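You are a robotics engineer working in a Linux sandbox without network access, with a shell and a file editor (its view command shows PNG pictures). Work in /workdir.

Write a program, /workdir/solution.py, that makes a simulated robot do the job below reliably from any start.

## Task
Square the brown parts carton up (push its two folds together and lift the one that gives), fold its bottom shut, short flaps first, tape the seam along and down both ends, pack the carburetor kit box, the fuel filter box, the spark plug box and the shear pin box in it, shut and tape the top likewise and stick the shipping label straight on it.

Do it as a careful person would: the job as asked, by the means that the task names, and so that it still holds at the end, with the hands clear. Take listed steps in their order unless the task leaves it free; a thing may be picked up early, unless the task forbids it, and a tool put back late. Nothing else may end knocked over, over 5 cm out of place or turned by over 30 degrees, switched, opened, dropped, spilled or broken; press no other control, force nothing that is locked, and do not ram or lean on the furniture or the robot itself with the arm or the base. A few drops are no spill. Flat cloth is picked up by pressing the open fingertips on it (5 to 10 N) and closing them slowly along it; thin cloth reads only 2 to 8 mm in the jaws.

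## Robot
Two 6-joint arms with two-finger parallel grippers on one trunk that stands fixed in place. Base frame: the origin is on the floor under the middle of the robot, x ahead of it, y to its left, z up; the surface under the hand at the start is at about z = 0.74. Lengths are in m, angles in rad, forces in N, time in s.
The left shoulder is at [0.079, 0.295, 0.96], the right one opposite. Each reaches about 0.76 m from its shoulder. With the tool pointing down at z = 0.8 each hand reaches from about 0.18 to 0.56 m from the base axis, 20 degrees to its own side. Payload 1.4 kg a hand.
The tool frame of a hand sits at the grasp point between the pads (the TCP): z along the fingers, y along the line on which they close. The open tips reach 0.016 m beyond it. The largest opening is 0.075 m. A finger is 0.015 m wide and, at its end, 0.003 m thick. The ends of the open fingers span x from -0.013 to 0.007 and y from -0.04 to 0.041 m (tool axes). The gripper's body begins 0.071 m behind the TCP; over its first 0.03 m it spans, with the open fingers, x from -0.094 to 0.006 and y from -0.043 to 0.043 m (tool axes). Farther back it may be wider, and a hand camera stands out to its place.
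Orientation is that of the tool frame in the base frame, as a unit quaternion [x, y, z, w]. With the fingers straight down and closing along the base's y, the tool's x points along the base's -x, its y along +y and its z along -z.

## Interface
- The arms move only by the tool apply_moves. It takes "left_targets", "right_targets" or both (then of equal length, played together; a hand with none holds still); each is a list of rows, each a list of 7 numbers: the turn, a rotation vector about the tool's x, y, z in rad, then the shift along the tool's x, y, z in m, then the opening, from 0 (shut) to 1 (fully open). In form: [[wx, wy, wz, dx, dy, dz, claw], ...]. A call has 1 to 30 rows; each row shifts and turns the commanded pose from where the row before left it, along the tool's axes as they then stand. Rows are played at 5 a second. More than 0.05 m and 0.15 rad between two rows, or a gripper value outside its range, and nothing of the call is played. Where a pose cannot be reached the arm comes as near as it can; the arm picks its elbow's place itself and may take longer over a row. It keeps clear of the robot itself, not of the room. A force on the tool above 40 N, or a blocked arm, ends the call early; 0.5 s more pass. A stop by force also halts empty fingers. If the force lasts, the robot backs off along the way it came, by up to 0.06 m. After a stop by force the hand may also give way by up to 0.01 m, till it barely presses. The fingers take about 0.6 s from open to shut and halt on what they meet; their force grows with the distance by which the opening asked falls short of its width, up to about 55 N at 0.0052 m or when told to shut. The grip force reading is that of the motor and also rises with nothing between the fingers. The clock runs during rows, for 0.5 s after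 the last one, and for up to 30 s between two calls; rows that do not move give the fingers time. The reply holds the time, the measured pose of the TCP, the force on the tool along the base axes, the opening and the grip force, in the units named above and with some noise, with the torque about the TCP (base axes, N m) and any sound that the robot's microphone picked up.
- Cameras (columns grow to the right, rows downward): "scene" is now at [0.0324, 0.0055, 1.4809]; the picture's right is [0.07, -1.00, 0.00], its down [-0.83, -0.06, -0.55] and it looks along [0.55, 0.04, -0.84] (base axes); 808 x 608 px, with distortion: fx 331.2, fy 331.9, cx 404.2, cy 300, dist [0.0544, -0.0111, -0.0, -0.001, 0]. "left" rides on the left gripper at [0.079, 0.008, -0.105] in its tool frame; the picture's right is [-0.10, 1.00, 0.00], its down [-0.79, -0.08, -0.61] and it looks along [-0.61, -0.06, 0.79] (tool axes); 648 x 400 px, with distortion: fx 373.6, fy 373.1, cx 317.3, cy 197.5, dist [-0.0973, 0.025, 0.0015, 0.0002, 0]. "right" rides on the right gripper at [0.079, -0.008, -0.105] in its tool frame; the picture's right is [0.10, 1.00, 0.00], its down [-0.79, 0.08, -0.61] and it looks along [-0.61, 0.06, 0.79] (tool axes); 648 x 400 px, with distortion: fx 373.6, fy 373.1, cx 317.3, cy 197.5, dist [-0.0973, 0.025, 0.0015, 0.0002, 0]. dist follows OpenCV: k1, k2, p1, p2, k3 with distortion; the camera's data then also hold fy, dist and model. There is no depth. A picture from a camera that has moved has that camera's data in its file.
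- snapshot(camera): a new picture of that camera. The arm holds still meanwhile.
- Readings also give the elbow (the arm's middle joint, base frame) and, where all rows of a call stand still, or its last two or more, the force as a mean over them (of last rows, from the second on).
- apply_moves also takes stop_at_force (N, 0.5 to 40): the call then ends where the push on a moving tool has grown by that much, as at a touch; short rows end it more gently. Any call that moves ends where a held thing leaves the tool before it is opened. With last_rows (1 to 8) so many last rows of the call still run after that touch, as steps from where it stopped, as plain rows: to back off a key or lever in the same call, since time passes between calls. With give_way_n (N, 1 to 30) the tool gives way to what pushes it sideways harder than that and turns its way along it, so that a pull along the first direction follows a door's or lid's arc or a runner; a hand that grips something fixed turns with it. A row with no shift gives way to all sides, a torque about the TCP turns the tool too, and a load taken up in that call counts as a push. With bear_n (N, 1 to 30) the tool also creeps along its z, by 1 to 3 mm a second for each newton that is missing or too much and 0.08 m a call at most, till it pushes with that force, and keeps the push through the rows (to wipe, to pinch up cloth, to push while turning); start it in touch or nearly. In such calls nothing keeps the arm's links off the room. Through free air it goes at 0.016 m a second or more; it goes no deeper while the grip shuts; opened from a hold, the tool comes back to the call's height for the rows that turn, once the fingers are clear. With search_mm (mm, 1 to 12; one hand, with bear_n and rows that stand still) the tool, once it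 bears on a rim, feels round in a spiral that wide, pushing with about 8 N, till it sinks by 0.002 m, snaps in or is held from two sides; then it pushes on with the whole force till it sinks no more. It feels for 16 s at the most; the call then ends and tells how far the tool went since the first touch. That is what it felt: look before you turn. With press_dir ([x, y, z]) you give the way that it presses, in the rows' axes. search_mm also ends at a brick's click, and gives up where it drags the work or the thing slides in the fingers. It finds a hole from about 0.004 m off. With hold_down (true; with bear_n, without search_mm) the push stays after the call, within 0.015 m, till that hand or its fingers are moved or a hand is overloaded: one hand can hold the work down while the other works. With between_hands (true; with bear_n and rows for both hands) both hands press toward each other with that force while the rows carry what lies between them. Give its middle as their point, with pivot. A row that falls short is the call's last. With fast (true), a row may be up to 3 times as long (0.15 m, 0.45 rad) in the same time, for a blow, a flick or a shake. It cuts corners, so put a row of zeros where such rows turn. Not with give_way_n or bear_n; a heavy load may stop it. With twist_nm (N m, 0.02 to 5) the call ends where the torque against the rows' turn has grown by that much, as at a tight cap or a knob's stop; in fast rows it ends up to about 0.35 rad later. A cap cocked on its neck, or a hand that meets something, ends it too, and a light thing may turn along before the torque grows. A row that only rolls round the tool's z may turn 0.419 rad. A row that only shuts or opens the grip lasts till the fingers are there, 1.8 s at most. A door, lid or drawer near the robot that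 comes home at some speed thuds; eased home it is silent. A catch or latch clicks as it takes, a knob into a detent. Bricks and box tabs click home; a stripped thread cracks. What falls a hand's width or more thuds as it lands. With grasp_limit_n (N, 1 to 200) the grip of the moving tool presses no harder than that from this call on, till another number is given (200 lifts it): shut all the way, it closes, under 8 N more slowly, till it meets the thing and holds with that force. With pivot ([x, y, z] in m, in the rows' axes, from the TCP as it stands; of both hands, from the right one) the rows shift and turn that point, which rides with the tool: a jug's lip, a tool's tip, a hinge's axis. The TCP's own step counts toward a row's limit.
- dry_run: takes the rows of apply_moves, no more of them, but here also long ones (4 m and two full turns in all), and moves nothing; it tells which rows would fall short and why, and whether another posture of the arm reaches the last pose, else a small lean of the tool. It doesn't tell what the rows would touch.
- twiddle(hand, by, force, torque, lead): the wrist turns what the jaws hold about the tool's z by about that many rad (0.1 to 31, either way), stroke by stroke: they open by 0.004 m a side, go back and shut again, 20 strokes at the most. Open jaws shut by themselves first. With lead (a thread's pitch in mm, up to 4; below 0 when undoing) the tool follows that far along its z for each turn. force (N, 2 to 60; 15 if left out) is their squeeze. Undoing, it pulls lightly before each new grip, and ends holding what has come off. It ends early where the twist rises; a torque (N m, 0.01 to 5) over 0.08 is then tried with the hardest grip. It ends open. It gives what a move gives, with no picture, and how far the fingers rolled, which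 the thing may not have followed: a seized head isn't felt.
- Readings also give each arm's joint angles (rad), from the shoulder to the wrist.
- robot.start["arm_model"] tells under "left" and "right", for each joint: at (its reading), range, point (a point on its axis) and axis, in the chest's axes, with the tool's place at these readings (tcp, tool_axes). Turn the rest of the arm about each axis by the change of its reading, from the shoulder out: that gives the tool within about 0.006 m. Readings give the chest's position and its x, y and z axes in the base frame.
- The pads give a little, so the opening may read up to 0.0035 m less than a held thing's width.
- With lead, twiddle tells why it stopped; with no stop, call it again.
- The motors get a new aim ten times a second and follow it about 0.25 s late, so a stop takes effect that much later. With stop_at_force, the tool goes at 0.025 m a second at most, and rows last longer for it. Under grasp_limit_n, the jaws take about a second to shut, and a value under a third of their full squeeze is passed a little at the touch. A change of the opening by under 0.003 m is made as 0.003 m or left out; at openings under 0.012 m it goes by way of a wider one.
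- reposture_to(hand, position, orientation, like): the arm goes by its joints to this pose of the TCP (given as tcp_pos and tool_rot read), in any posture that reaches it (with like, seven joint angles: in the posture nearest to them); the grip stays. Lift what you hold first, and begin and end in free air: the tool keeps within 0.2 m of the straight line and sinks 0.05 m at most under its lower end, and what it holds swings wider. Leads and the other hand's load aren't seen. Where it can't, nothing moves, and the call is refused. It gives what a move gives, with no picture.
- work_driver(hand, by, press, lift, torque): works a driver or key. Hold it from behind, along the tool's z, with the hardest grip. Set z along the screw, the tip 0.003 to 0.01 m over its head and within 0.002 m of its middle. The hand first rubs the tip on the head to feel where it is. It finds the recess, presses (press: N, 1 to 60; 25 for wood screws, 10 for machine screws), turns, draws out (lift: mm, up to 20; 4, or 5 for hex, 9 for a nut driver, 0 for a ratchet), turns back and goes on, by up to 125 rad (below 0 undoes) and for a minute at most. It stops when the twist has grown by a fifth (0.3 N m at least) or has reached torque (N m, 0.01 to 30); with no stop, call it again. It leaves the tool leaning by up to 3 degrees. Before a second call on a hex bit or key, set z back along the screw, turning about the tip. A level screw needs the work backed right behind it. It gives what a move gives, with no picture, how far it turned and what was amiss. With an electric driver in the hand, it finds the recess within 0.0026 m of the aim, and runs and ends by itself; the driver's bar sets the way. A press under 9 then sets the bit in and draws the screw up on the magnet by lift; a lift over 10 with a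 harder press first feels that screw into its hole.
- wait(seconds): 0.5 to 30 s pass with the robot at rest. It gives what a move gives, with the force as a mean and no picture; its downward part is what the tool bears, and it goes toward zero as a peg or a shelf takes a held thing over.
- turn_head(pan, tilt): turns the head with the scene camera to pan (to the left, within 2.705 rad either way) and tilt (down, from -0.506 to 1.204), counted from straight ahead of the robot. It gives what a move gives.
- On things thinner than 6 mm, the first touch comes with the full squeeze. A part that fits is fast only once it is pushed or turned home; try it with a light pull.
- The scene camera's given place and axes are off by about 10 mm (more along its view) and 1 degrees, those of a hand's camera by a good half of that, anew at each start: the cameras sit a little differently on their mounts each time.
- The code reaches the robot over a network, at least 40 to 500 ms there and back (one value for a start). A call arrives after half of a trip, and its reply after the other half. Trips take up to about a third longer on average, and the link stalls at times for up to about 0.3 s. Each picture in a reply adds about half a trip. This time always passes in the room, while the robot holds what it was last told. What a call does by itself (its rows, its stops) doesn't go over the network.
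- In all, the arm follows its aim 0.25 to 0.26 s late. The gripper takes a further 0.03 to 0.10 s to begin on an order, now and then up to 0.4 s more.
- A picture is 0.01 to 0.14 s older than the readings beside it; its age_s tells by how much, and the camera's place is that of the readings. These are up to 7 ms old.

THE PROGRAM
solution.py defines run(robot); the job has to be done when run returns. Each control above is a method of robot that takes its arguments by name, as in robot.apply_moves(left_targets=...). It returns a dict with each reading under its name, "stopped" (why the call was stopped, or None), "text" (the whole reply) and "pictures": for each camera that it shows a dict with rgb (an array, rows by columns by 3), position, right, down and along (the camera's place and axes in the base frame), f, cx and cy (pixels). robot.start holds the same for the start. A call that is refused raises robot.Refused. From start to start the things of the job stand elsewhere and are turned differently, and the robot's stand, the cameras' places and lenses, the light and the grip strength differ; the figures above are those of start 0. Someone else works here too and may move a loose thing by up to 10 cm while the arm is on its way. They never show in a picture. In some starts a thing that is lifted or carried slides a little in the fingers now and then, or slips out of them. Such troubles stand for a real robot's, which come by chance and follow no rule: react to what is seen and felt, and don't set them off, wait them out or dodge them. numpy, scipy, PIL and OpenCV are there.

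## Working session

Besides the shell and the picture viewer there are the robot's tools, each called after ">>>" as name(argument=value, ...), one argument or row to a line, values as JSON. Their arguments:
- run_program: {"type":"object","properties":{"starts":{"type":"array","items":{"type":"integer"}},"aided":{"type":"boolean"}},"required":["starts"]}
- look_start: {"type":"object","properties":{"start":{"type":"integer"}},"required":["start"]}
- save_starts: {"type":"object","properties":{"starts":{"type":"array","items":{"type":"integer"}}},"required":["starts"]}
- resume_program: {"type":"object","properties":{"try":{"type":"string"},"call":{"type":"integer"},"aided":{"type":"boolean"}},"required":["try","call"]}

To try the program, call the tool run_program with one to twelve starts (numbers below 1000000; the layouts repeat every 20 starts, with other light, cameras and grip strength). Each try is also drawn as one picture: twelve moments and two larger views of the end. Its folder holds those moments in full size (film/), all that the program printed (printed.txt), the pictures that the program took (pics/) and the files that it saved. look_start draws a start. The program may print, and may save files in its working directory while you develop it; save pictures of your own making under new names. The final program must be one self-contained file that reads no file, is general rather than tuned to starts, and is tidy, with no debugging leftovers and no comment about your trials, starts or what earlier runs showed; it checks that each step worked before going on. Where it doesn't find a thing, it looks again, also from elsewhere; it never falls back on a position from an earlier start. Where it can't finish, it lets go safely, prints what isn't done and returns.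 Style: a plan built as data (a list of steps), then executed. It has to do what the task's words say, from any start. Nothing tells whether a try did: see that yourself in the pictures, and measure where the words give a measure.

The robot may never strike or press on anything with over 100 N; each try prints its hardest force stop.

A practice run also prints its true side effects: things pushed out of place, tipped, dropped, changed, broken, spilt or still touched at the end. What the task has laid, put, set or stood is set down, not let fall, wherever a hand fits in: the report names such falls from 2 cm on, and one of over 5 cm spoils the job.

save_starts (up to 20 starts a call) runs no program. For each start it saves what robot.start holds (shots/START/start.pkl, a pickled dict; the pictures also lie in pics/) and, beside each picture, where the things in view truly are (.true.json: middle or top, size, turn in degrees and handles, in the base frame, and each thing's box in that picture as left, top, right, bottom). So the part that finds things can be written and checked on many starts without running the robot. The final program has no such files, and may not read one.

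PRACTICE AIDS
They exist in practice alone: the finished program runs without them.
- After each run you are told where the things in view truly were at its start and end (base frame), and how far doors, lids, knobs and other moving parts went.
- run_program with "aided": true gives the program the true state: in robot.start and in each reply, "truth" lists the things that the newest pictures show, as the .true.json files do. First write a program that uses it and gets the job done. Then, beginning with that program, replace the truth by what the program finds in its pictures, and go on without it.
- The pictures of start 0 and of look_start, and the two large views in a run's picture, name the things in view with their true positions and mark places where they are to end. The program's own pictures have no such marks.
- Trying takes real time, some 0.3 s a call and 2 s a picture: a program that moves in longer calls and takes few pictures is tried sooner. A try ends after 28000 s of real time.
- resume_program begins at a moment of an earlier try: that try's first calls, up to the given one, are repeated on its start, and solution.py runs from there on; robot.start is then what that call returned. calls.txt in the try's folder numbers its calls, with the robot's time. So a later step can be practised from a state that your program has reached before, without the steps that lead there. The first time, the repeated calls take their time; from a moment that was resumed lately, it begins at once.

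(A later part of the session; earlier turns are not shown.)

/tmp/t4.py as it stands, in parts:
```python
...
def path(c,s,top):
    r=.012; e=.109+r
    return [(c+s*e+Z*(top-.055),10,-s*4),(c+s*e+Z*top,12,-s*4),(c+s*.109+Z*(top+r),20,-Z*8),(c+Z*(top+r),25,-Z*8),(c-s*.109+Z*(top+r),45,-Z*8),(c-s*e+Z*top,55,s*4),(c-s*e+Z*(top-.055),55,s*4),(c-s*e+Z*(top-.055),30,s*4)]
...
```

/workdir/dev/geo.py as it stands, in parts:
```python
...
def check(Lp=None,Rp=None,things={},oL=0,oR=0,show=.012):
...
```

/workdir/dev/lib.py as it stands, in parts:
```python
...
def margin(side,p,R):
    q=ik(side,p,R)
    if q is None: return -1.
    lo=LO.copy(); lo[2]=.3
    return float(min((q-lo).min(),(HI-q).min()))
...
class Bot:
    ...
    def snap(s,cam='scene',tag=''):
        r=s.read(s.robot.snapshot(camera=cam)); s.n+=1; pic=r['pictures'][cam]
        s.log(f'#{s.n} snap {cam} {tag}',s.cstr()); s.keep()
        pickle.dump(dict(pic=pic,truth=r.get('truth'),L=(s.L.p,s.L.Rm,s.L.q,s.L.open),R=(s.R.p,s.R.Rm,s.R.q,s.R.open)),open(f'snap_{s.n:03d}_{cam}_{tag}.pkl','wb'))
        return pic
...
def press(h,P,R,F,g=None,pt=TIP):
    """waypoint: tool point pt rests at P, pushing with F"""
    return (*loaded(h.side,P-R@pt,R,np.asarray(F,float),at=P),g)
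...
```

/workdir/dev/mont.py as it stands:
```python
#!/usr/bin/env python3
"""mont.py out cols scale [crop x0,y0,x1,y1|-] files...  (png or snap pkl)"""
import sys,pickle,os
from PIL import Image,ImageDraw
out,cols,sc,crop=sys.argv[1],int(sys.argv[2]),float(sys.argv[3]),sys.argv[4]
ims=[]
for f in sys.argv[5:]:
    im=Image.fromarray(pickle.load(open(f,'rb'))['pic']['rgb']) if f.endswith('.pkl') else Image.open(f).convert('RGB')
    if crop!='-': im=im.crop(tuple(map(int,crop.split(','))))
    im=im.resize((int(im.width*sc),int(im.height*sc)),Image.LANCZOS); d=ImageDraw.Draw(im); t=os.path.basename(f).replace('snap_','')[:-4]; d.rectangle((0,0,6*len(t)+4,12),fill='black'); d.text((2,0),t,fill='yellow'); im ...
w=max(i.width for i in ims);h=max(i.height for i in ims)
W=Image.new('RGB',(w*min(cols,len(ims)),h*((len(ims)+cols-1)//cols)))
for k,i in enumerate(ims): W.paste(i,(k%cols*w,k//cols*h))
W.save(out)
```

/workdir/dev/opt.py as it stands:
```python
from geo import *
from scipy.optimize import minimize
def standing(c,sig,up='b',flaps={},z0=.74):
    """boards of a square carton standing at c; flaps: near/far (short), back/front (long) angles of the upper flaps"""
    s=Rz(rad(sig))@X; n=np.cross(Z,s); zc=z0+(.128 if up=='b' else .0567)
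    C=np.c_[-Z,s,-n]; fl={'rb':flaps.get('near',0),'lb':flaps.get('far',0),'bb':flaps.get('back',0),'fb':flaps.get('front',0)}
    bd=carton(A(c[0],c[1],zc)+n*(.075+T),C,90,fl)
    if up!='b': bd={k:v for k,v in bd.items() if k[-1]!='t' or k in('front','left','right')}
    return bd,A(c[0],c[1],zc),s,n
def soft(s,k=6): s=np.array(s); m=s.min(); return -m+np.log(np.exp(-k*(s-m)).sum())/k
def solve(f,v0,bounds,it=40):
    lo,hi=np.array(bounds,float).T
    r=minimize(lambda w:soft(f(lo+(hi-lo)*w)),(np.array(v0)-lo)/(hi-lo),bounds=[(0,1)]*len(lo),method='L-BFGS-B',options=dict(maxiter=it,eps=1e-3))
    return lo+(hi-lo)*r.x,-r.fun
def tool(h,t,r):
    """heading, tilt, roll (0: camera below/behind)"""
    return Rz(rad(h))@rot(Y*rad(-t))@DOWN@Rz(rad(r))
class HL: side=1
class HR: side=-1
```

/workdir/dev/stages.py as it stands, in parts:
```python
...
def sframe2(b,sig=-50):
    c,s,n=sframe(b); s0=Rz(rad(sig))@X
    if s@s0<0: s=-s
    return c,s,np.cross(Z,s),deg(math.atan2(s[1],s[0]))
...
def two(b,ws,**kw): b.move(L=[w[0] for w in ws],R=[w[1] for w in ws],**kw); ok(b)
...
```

```bash
cd /workdir; dev/lg 30 290 | sed 's/bbf90//;s/fbf90//;s/lbf90//;s/rbf90//;s/[rl]w87//g;s/ F[-0-9,]* o[0-9]*//g;s/  */ /g'
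```

```text
resumed /workdir/runs/055_start8/state.pkl 316.4 316.4 0.0
#1 snap scene | C[454,-35,869]y162t90 
#2 tilt55 L 464,-4,864 e4,-3,5 R 395,-215,866 e3,-1,6
#3 squeeze L 452,-24,862 e22,30,-14 R 400,-195,865 e-5,-26,-14 | C[452,-32,869]y164t85 >L [-2.3 -7.9 -0.7] R [ 4.4 10.7 -3.6] sep 152 zb 0.882
#4 lift L 447,-21,878 e18,33,-28 R 404,-193,894 e0,-23,-14 | C[452,-32,868]y164t82 >L [-2.3 -7.4 0.2] R [ 2.4 8.1 -1. ] sep 150 zb 0.89
#5 wait L 447,-21,878 e18,33,-28 R 404,-193,894 e0,-23,-14 >L [-2.3 -7.4 0.3] R [ 2.3 8. -0.7] sep 150 zb 0.89
#6 wait L 448,-21,878 e18,33,-28 R 404,-192,894 e0,-23,-14 >L [-2.3 -7.4 0.4] R [ 2.3 8.1 -1.1] sep 150 zb 0.89
#7 down L 465,3,866 e2,-6,7 R 389,-223,861 e-1,1,2 | C[452,-35,869]y165t90 
#8 tilt40open L 462,-6,894 e5,-3,12 R 405,-214,887 e4,0,5
#9 squeeze L 451,-28,895 e19,39,-5 R 405,-198,885 e-12,-38,-17 | C[451,-36,872]y167t91 >L [-1.1 -9.8 -4. ] R [ 3.3 10.3 -3.5] sep 155 zb 0.869
#10 lift L 452,-27,919 e20,39,-10 R 407,-198,906 e-10,-37,-26 | C[452,-35,896]y168t93 >L [-1.5 -9.1 -3.1] R [ 1.9 8.7 -0.3] sep 155 zb 0.889
#11 wait L 452,-27,919 e21,39,-10 R 407,-198,906 e-10,-37,-25 >L [-1.6 -9. -2.9] R [ 2. 8.8 -0.4] sep 155 zb 0.889
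#12 wait L 452,-27,919 e21,39,-10 R 407,-197,906 e-9,-37,-25 | C[452,-35,896]y168t92 >L [-1.6 -9.1 -3. ] R [ 1.9 8.7 -0.5] sep 155 zb 0.89
#13 down L 463,1,883 e4,-6,1 R 400,-222,882 e2,2,0 | C[452,-37,869]y167t90 
#14 side L 460,-7,891 e4,-3,10 R 410,-222,887 e3,-3,5
#15 squeeze L 450,-31,893 e17,25,-5 R 414,-198,889 e0,-24,-8 | C[452,-38,869]y167t90 >L [-1.6 -7.7 -1.2] R [ 2.7 9.6 -2. ] sep 147 zb 0.869
#16 lift L 449,-31,913 e16,25,-14 R 412,-197,910 e-1,-24,-18 | C[451,-38,886]y168t89 >L [-1.9 -6.6 -0.3] R [ 1.5 8.3 -0.6] sep 148 zb 0.887
#17 wait L 449,-30,914 e15,25,-14 R 412,-197,910 e-1,-24,-17 | C[450,-38,887]y169t90 >L [-2. -6.5 -0.3] R [ 1.4 8.2 -0.5] sep 148 zb 0.887
#18 wait L 449,-30,914 e16,25,-14 R 412,-197,910 e-1,-24,-17 | C[450,-37,887]y169t89 >L [-2.2 -6.4 -0.3] R [ 1.4 8.2 -0.5] sep 148 zb 0.887
#19 down L 459,2,881 e0,-5,0 R 407,-226,886 e2,2,5 | C[449,-38,869]y168t90 
#20 tilt68 L 458,-3,886 e5,-2,11 R 411,-227,880 e4,-4,4
#21 squeeze L 451,-26,884 e22,21,-6 R 413,-206,877 e5,-23,-14 | C[447,-40,869]y168t89 >L [-2.6 -7.4 -1.4] R [ 2.4 10. -1.4] sep 154 zb 0.871
#22 lift L 444,-24,893 e15,22,-26 R 412,-202,910 e4,-19,-11 | C[447,-42,867]y169t79 >L [-2.4 -6.2 -0.3] R [ 2.1 8.6 -1.1] sep 150 zb 0.897
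#23 wait L 444,-24,893 e15,22,-26 R 412,-202,910 e4,-19,-10 | C[447,-42,867]y169t78 >L [-2.3 -6.3 -0.2] R [ 2. 8.4 -1. ] sep 150 zb 0.897
#24 wait L 444,-24,893 e15,22,-26 R 412,-202,910 e4,-19,-10 >L [-2.5 -6.2 -0.4] R [ 2. 8.5 -1.2] sep 150 zb 0.897
#25 down L 456,5,878 e0,-4,3 R 403,-232,878 e-1,2,2 | C[446,-41,869]y170t90 
#26 snap scene
```

```bash
cd /workdir
cat >> dev/stages.py <<'E'
def clasp(c,sg,z,F,a=0,out=0,w=0,both=True,tilt=40):
    """both hands on the long walls, swung by a deg about the axis through them"""
    n=Rz(rad(sg))@Y; P=A(c[0],c[1],z); T=rot(n*rad(a))
    RR=T@tool(sg+90,tilt,0); RL=T@tool(sg-90,tilt,0) if both else tool(sg-90,tilt,0)
    return press(HL,P+n*(.079+out),RL,-n*F+Z*w/2,1 if both else 0),press(HR,P-n*(.079+out),RR,n*F+Z*w/2,1)
E
cat > /tmp/c.py <<'E'
import sys; sys.path.insert(0,'/workdir/dev')
from stages import *
for c,sg in (((.40,-.02),0),((.40,-.02),-10),((.40,-.02),-20),((.41,-.04),-30),((.38,-.02),-10),((.38,0),0)):
  out=[]
  for z in (.80,.866,.935):
    for a in (-45,0,45):
      ms=[]
      for F,o in ((0,.035),(0,0),(8,0)):
        try:
            w=clasp(c,sg,z,F,a,o); ms.append((margin(1,*w[0][:2]),margin(-1,*w[1][:2])))
        except Exception as e: ms.append((-1,-1))
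      out.append('%.2f/%.2f'%tuple(np.min(ms,0)))
    out.append('|')
  print(c,sg,*out)
for a in (-45,45): print(check(*clasp((.4,-.02),-10,.80,0,a,.035),{},.075,.075),check(*clasp((.41,-.04),-30,.866,0,a,.035),{},.075,.075))
E
python3 /tmp/c.py
```

```text
(0.4, -0.02) 0 0.35/0.29 0.80/0.76 -0.13/-0.17 | 0.40/0.35 0.80/0.76 -0.32/-0.35 | 0.55/0.50 0.64/0.56 -1.00/-1.00 |
(0.4, -0.02) -10 0.47/0.20 0.68/0.83 -1.00/-1.00 | 0.52/0.26 0.67/0.85 -1.00/-1.00 | 0.66/0.43 0.42/0.75 -1.00/-1.00 |
(0.4, -0.02) -20 0.45/0.17 0.45/0.66 -1.00/-1.00 | 0.45/0.24 0.41/0.78 -1.00/-1.00 | 0.45/0.41 0.16/0.91 -1.00/-1.00 |
(0.41, -0.04) -30 0.26/0.18 0.28/0.54 -1.00/-1.00 | 0.26/0.24 0.08/0.67 -1.00/-1.00 | 0.26/0.42 -1.00/-1.00 -1.00/-1.00 |
(0.38, -0.02) -10 0.39/0.13 0.70/0.74 -1.00/-1.00 | 0.45/0.20 0.70/0.86 -1.00/-1.00 | 0.59/0.38 0.46/0.77 -1.00/-1.00 |
(0.38, 0) 0 0.24/0.24 0.79/0.79 -0.03/-0.03 | 0.30/0.30 0.79/0.79 -0.20/-0.20 | 0.46/0.46 0.63/0.63 -0.45/-0.45 |
L m0.47 pl120 tb76 | R m0.20 pl79 tb76 | LR157 L m0.26 pl198 tb110 | R m0.24 pl82 tb110 | LR157Traceback (most recent call last):
  File "/tmp/c.py", line 15, in <module>
    for a in (-45,45): print(check(*clasp((.4,-.02),-10,.80,0,a,.035),{},.075,.075),check(*clasp((.41,-.04),-30,.866,0,a,.035),{},.075,.075))
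                                    ~~~~~^^^^^^^^^^^^^^^^^^^^^^^^^^^^
  File "/workdir/dev/stages.py", line 222, in clasp
    return press(HL,P+n*(.079+out),RL,-n*F+Z*w/2,1 if both else 0),press(HR,P-n*(.079+out),RR,n*F+Z*w/2,1)
           ~~~~~^^^^^^^^^^^^^^^^^^^^^^^^^^^^^^^^^^^^^^^^^^^^^^^^^^
  File "/workdir/dev/lib.py", line 192, in press
    return (*loaded(h.side,P-R@pt,R,np.asarray(F,float),at=P),g)
             ~~~~~~^^^^^^^^^^^^^^^^^^^^^^^^^^^^^^^^^^^^^^^^^^
  File "/workdir/dev/lib.py", line 179, in loaded
    dq=jac(side,q,at).T@np.r_[F,M]/KJ
       ~~~^^^^^^^^^^^
  File "/workdir/dev/lib.py", line 174, in jac
    p,R,P,Ax=fk(side,q); pt=p if point is None else point
             ~~^^^^^^^^
  File "/workdir/dev/lib.py", line 22, in fk
    R=_rz(-side*q[0]); p=A(.06,side*.3,.96); P=[p]; Ax=[-side*Z]
                ~^^^
TypeError: 'NoneType' object is not subscriptable
```

```bash
cd /workdir; sed -i 's/else tool(sg-90,tilt,0)$/else tool(max(sg-90,-100),tilt,0)/' dev/stages.py; cat > /tmp/c.py <<'E'
import sys; sys.path.insert(0,'/workdir/dev')
from stages import *
for c,sg in (((.40,-.02),-10),((.40,-.02),-20),((.41,-.04),-30),((.40,-.0),-30),((.40,-.0),-40)):
 for tilt in (40,45):
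  out=[]
  for z in (.80,.866,.935):
    for a in (-55,-45,35,45):
      ms=[]
      for F,o in ((0,.035),(0,0),(8,0)):
        try:
            w=clasp(c,sg,z,F,a,o,both=False,tilt=tilt); ms.append((margin(1,*w[0][:2]),margin(-1,*w[1][:2])))
        except Exception as e: ms.append((-1,-1))
      out.append('%5.2f'%np.min(ms,0)[1])
    out.append('L%.2f |'%np.min(ms,0)[0])
  print(c,sg,tilt,*out)
for a in (-45,45): print(check(*clasp((.41,-.04),-30,.80,0,a,.035,both=False),{},0,.075),check(*clasp((.41,-.04),-30,.866,0,a,.035,both=False),{},0,.075))
E
python3 /tmp/c.py
```

```text
(0.4, -0.02) -10 40  0.06  0.20  0.45  0.18 L0.68 |  0.14  0.26  0.25  0.01 L0.67 |  0.28  0.43  0.01 -0.22 L0.42 |
(0.4, -0.02) -10 45 -0.05  0.18  0.49  0.26 L0.65 |  0.12  0.23  0.32  0.08 L0.65 |  0.25  0.39  0.09 -0.14 L0.43 |
(0.4, -0.02) -20 40  0.09  0.17  0.55  0.45 L0.68 |  0.14  0.24  0.55  0.35 L0.62 |  0.29  0.41  0.32  0.12 L0.37 |
(0.4, -0.02) -20 45 -0.09  0.13  0.50  0.40 L0.64 |  0.09  0.18  0.50  0.40 L0.64 |  0.23  0.35  0.42  0.22 L0.39 |
(0.41, -0.04) -30 40  0.16  0.18  0.58  0.46 L0.73 |  0.17  0.24  0.58  0.46 L0.57 |  0.32  0.42  0.53  0.36 L0.31 |
(0.41, -0.04) -30 45 -0.02  0.12  0.55  0.43 L0.65 |  0.10  0.17  0.55  0.43 L0.60 |  0.24  0.34  0.55  0.43 L0.35 |
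(0.4, -0.0) -30 40  0.27  0.28  0.63  0.49 L0.63 |  0.29  0.34  0.63  0.49 L0.55 |  0.42  0.50  0.63  0.49 L0.30 |
(0.4, -0.0) -30 45  0.17  0.21  0.60  0.47 L0.59 |  0.21  0.26  0.60  0.47 L0.56 |  0.33  0.42  0.60  0.47 L0.31 |
(0.4, -0.0) -40 40  0.42  0.40  0.69  0.58 L0.65 |  0.45  0.47  0.73  0.58 L0.51 |  0.57  0.62  0.73  0.58 L0.26 |
(0.4, -0.0) -40 45  0.33  0.32  0.59  0.56 L0.61 |  0.35  0.37  0.67  0.56 L0.53 |  0.47  0.52  0.72  0.56 L0.28 |
L m0.73 pl272 tb90 | R m0.18 pl52 tb76 | LR158 L m0.57 pl288 tb110 | R m0.24 pl82 tb110 | LR158
L m0.73 pl272 tb90 | R m0.54 pl127 tb76 | LR159 L m0.57 pl288 tb110 | R m0.54 pl135 tb110 | LR159
```

```bash
cd /workdir; cat >> dev/stages.py <<'E'
def shift(b,c1,sg1,z,F=8,first=True):
    c,s,n,sg=sframe2(b,-30); G=lambda c,sg,z,F,out=0,w=0: clasp(c,sg,z,F,0,out,w,False)
    two(b,[G(c,sg,z+.10,0,.05),G(c,sg,z,0,.025)][0 if first else 1:],tag='near')
    two(b,[G(c,sg,z,0,.005),G(c,sg,z,F)],step=.012,tag='squeeze')
    two(b,[G(c[:2]+(A(*c1)-c[:2])*k,sg+(sg1-sg)*k,z+.02,F,0,1) for k in (0,.5,1)]+[G(c1,sg1,z,F)],step=.012,tag='shift')
    two(b,[G(c1,sg1,z,0,.025)],step=.012,tag='free')
def quarter(b,c,sg,z0,zm,z1,F=8):
    G=lambda z,F,a,out=0,w=0: clasp(c,sg,z,F,a,out,w,False)
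    two(b,[G(z0,0,a,.03) for a in (0,-42)],tag='near')
    two(b,[G(z0,0,-42,.005),G(z0,F,-42)],step=.012,tag='squeeze')
    two(b,[G((z0+zm)/2,F,-42,0,1),G(zm,F,-30,0,1)],step=.012,tag='lift'); b.snap('scene')
    two(b,[G(zm,F,a,0,1) for a in (-15,0,15,30,48)],step=.012,turn=.1,tag='turn'); b.snap('scene')
    two(b,[G(z1+.02,F,48,0,1),G(z1-.008,F,48)],step=.01,tag='set')
    two(b,[G(z1-.004,0,48,.03)],step=.012,tag='free'); b.snap('scene')
E
cat > solution.py <<'E'
import sys; sys.path.insert(0,'/workdir/dev')
from stages import *
def run(robot):
    b=Bot(robot); L,R=b.L,b.R
    try:
        b.snap('scene'); c,sg=(.40,-.02),-32
        shift(b,c,sg,.866,first=False); b.snap('scene')
        quarter(b,c,sg,.866,.935,.849)
        quarter(b,c,sg,.849,.895,.80)
        two(b,[clasp(c,sg,.88,0,30,.05,0,False),clasp(c,sg,.96,0,0,.10,0,False)]); b.snap('scene')
    except Abort: b.snap('scene')
E
```

```text
(no output)
```

>>> resume_program(
  try="054_start8",
  call=205,
  aided=true,
)

```text
start 8: the program ran to its end; ended at 360 s after 26 calls; force stops 0; side effects: none; picture: runs/057_start8/film.png
truly, at the start (base frame, m): brown parts carton middle [0.43, 0.015, 0.742], turned -90.0 degrees; carburetor kit box middle [0.516, 0.378, 0.757], turned -5.0 degrees; brown parts carton inside top [0.383, 0.015, 0.818], turned -90.0 degrees; fuel filter box middle [0.53, 0.284, 0.761], turned -42.0 degrees; spark plug box middle [0.313, 0.286, 0.753], turned 172.0 degrees; shear pin box middle [0.327, 0.404, 0.755], turned -26.0 degrees; shipping label middle [0.6, -0.305, 0.815], turned -90.0 degrees; brown parts carton back bottom flap middle [0.339, -0.135, 0.751], turned to 0.0 degrees (shut 90.0, open 0.0); brown parts carton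 front bottom flap middle [0.339, 0.015, 0.742], turned to 0.0 degrees (shut 90.0, open 0.0); brown parts carton left bottom flap middle [0.343, 0.045, 0.748], turned to 0.0 degrees (shut 90.0, open 0.0); brown parts carton back wall middle [0.43, -0.135, 0.751], turned to 178.0 degrees (shut 90.0, open 0.0); brown parts carton left wall middle [0.43, 0.045, 0.748], turned to 2.0 degrees (shut 90.0, open 0.0); brown parts carton left top flap middle [0.517, 0.045, 0.748], turned to 0.0 degrees (shut 90.0, open 0.0); brown parts carton back top flap middle [0.521, -0.135, 0.751], turned to 0.0 degrees (shut 90.0, open 0.0); brown parts carton front top flap middle [0.521, 0.015, 0.742], turned to 0.0 degrees (shut 90.0, open 0.0)
truly, at the end (base frame, m): brown parts carton middle [0.38, 0.047, 0.849], turned 167.0 degrees; carburetor kit box middle [0.516, 0.378, 0.757], turned -5.0 degrees; brown parts carton inside top [0.295, 0.019, 0.845], turned 167.0 degrees; fuel filter box middle [0.53, 0.284, 0.761], turned -42.0 degrees; spark plug box middle [0.313, 0.286, 0.753], turned 172.0 degrees; shear pin box middle [0.327, 0.404, 0.755], turned -26.0 degrees; shipping label middle [0.6, -0.305, 0.815], turned -90.0 degrees; brown parts carton front top flap middle [0.401, 0.136, 0.849], turned to 0.9 degrees (shut 90.0, open 0.0); brown parts carton right top flap middle [0.321, 0.151, 0.955], turned to 0.9 degrees (shut 90.0, open 0.0); brown parts carton right bottom flap middle [0.29, 0.018, 0.917], turned to 90.0 degrees (shut 90.0, open 0.0); brown parts carton right wall middle [0.301, 0.066, 0.955], turned to 87.4 degrees (shut 90.0, open 0.0); brown parts carton front bottom flap middle [0.331, 0.004, 0.847], turned to 90.3 degrees (shut 90.0, open 0.0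); brown parts carton back bottom flap middle [0.256, 0.022, 0.85], turned to 90.2 degrees (shut 90.0, open 0.0); brown parts carton left bottom flap middle [0.299, 0.015, 0.78], turned to 90.0 degrees (shut 90.0, open 0.0); brown parts carton back top flap middle [0.252, 0.171, 0.848], turned to 0.4 degrees (shut 90.0, open 0.0); brown parts carton back wall middle [0.231, 0.082, 0.848], turned to 92.6 degrees (shut 90.0, open 0.0)
truly, parts that move: brown parts carton back bottom flap turns from 90 (shut) to 0 (open) degrees: 0 at the start, 0 to 90.2 on the way, 90.2 at the end; brown parts carton front bottom flap turns from 90 (shut) to 0 (open) degrees: 0 at the start, 0 to 90.3 on the way, 90.3 at the end; brown parts carton left bottom flap turns from 90 (shut) to 0 (open) degrees: 0 at the start, 0 to 90 on the way, 90 at the end; brown parts carton back wall turns from 90 (shut) to 0 (open) degrees: 178 at the start, 92.6 to 178 on the way, 92.6 at the end; brown parts carton left wall turns from 90 (shut) to 0 (open) degrees: 2 at the start, 2 to 2 on the way, 2 at the end; brown parts carton left top flap turns from 90 (shut) to 0 (open) degrees: 0 at the start, 0 to 1.3 on the way, 1.3 at the end; brown parts carton back top flap turns from 90 (shut) to 0 (open) degrees: 0 at the start, -0.6 to 0.7 on the way, 0.4 at the end; brown parts carton front top flap turns from 90 (shut) to 0 (open) degrees: 0 at the start, 0 to 2.8 on the way, 0.9 at the end
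```

```bash
cd /workdir; dev/lg 30 290 | sed 's/bbf90//;s/fbf90//;s/lbf90//;s/rbf90//;s/[rl]w87//g;s/ F[-0-9,]* o[0-9]*//g;s/  */ /g'; python3 dev/mont.py pics/a.png 4 0.75 180,120,620,470 $(ls $(dev/last)/pics/*scene.png | sort -V | tail -8)
```

```text
resumed /workdir/runs/056_start8/state.pkl 316.4 316.4 0.0
#1 snap scene | C[454,-35,869]y162t90 
#2 near L 463,-1,884 e2,-2,6 R 389,-218,874 e-3,-2,-5
#3 squeeze L 454,-26,889 e20,35,-4 R 399,-196,881 e-14,-33,-16 | C[455,-37,872]y164t91 
#4 shift L 446,57,883 e32,31,-3 R 355,-98,886 e-27,-35,-28 | C[446,41,869]y151t90 ftf2.8 
#5 free L 457,73,884 e0,-5,5 R 341,-116,879 e2,1,1 | C[443,41,869]y151t90 
#6 snap scene
#7 near L 460,78,885 e0,-5,6 R 331,-116,879 e1,0,4 | C[446,43,869]y151t90 
#8 squeeze L 457,55,882 e43,29,-4 R 338,-91,872 e-20,-41,-36 | C[458,37,870]y144t90 
#9 lift L 462,54,947 e47,29,-11 R 335,-90,933 e-28,-36,-50 | C[454,43,930]y146t92 
#10 snap scene | C[454,43,930]y146t92 
#11 turn L 420,22,953 e5,-3,-6 R 376,-85,957 e-1,0,1 | C[394,34,849]y-169t93 
#12 snap scene
#13 set L 418,21,870 e4,-5,9 R 383,-84,868 e2,1,6
#14 free L 459,77,863 e-1,-6,5 R 345,-125,854 e1,1,0
#15 snap scene
#16 near L 459,77,866 e0,-5,4 R 331,-117,861 e1,0,2 | C[389,35,849]y-175t93 
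#17 squeeze L 419,23,868 e6,-3,-2 R 357,-55,890 e-2,-6,-2 | C[381,48,849]y152t93 
#18 lift L 416,24,911 e1,-1,-7 R 363,-53,942 e-2,-1,-3 | C[380,47,849]y167t93 
#19 snap scene
#20 turn L 416,24,911 e2,-1,-6 R 378,-86,919 e-1,-1,2
#21 snap scene
#22 set L 420,21,821 e7,-5,9 R 386,-85,819 e3,0,5
#23 free L 460,76,814 e1,-7,6 R 344,-125,803 e0,1,-1
#24 snap scene
#25 L 506,136,976 e10,-6,4 R 302,-181,975 e3,-1,2
#26 snap scene
```

View /workdir/pics/a.png

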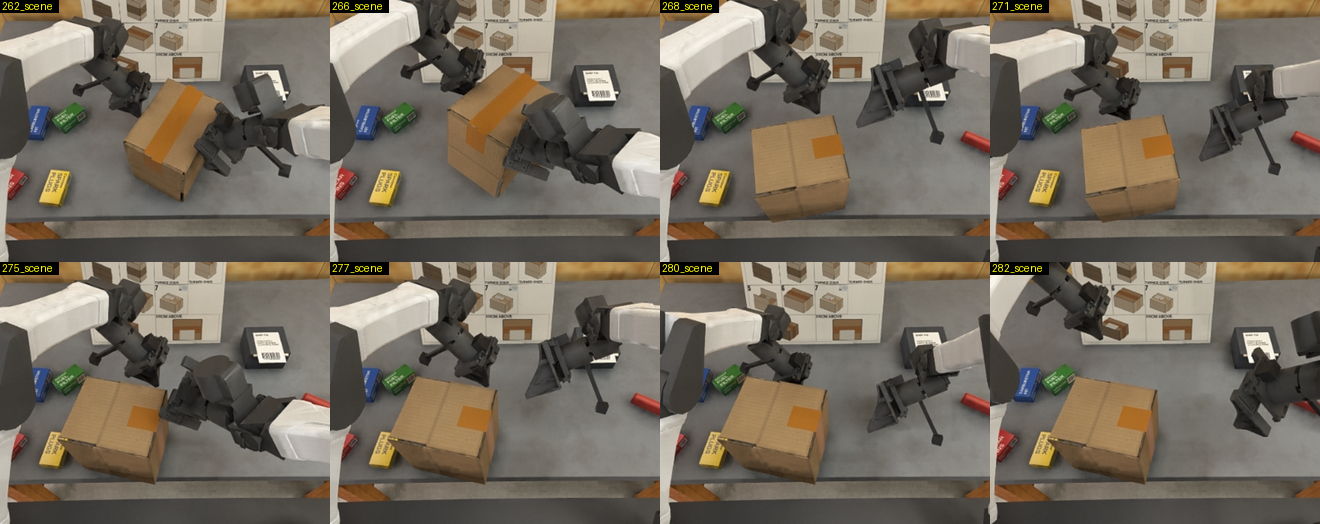

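```bash
cd /workdir; cat > /tmp/c.py <<'E'
import sys; sys.path.insert(0,'/workdir/dev')
from stages import *
def comp(side,P,Rm,F):
    """compliance of the tip while it exerts F"""
    q=ik(side,P-Rm@TIP,Rm)
    def J(q): p,R=fk(side,q)[:2]; return jac(side,q,p+R@TIP)[:3]
    H=np.array([(J(q+1e-5*e).T@F-J(q).T@F)/1e-5 for e in np.eye(6)])
    return J(q)@np.linalg.inv(np.diag(KJ)+H)@J(q).T
c,sg=(.40,-.02),-32; s=Rz(rad(sg))@X; n=np.cross(Z,s); M=np.array([s,Z,n])
for F in (4,8):
  for Ln,RL in (('h-100 t40',tool(-100,40,0)),('h-70 t55',tool(-70,55,0)),('h-75 t70',tool(-75,70,0))):
    out=[]
    for a in (-42,0,48):
        P=A(*c,.935); RR=rot(n*rad(a))@tool(sg+90,40,0)
        C=comp(1,P+n*.079,RL,-n*F)+comp(-1,P-n*.079,RR,n*F); K=M@np.linalg.inv(C)@M.T/1e3
        out.append(f'{np.linalg.eigvalsh(K[:2,:2]).round(3)} kn{1/(n@C@n)/1e3:.3f}')
    print(F,Ln,'need',round(F/157,3),*out)
E
python3 /tmp/c.py; python3 dev/mont.py pics/a.png 4 0.5 - $(dev/last)/film/*.png
```

```text
4 h-100 t40 need 0.025 [0.072 0.152] kn0.090 [0.072 0.148] kn0.087 [0.093 0.122] kn0.114
4 h-70 t55 need 0.025 [0.063 0.214] kn0.089 [0.069 0.172] kn0.086 [0.084 0.143] kn0.113
4 h-75 t70 need 0.025 [0.07  0.208] kn0.093 [0.08  0.162] kn0.089 [0.093 0.153] kn0.119
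8 h-100 t40 need 0.051 [0.069 0.148] kn0.086 [0.071 0.143] kn0.083 [0.093 0.119] kn0.111
8 h-70 t55 need 0.051 [0.061 0.208] kn0.086 [0.068 0.165] kn0.082 [0.084 0.14 ] kn0.109
8 h-75 t70 need 0.051 [0.068 0.2  ] kn0.089 [0.079 0.154] kn0.085 [0.093 0.151] kn0.114
```

```bash
cd /workdir; ls; wc -l dev/*.py solution.py
```

```text
__pycache__
dev
pics
runs
shots
solution.py
start0
    4 dev/crop.py
  138 dev/geo.py
   20 dev/kin0.py
  215 dev/lib.py
   14 dev/mont.py
   19 dev/opt.py
   22 dev/ortho.py
  236 dev/stages.py
   11 solution.py
  679 total
```

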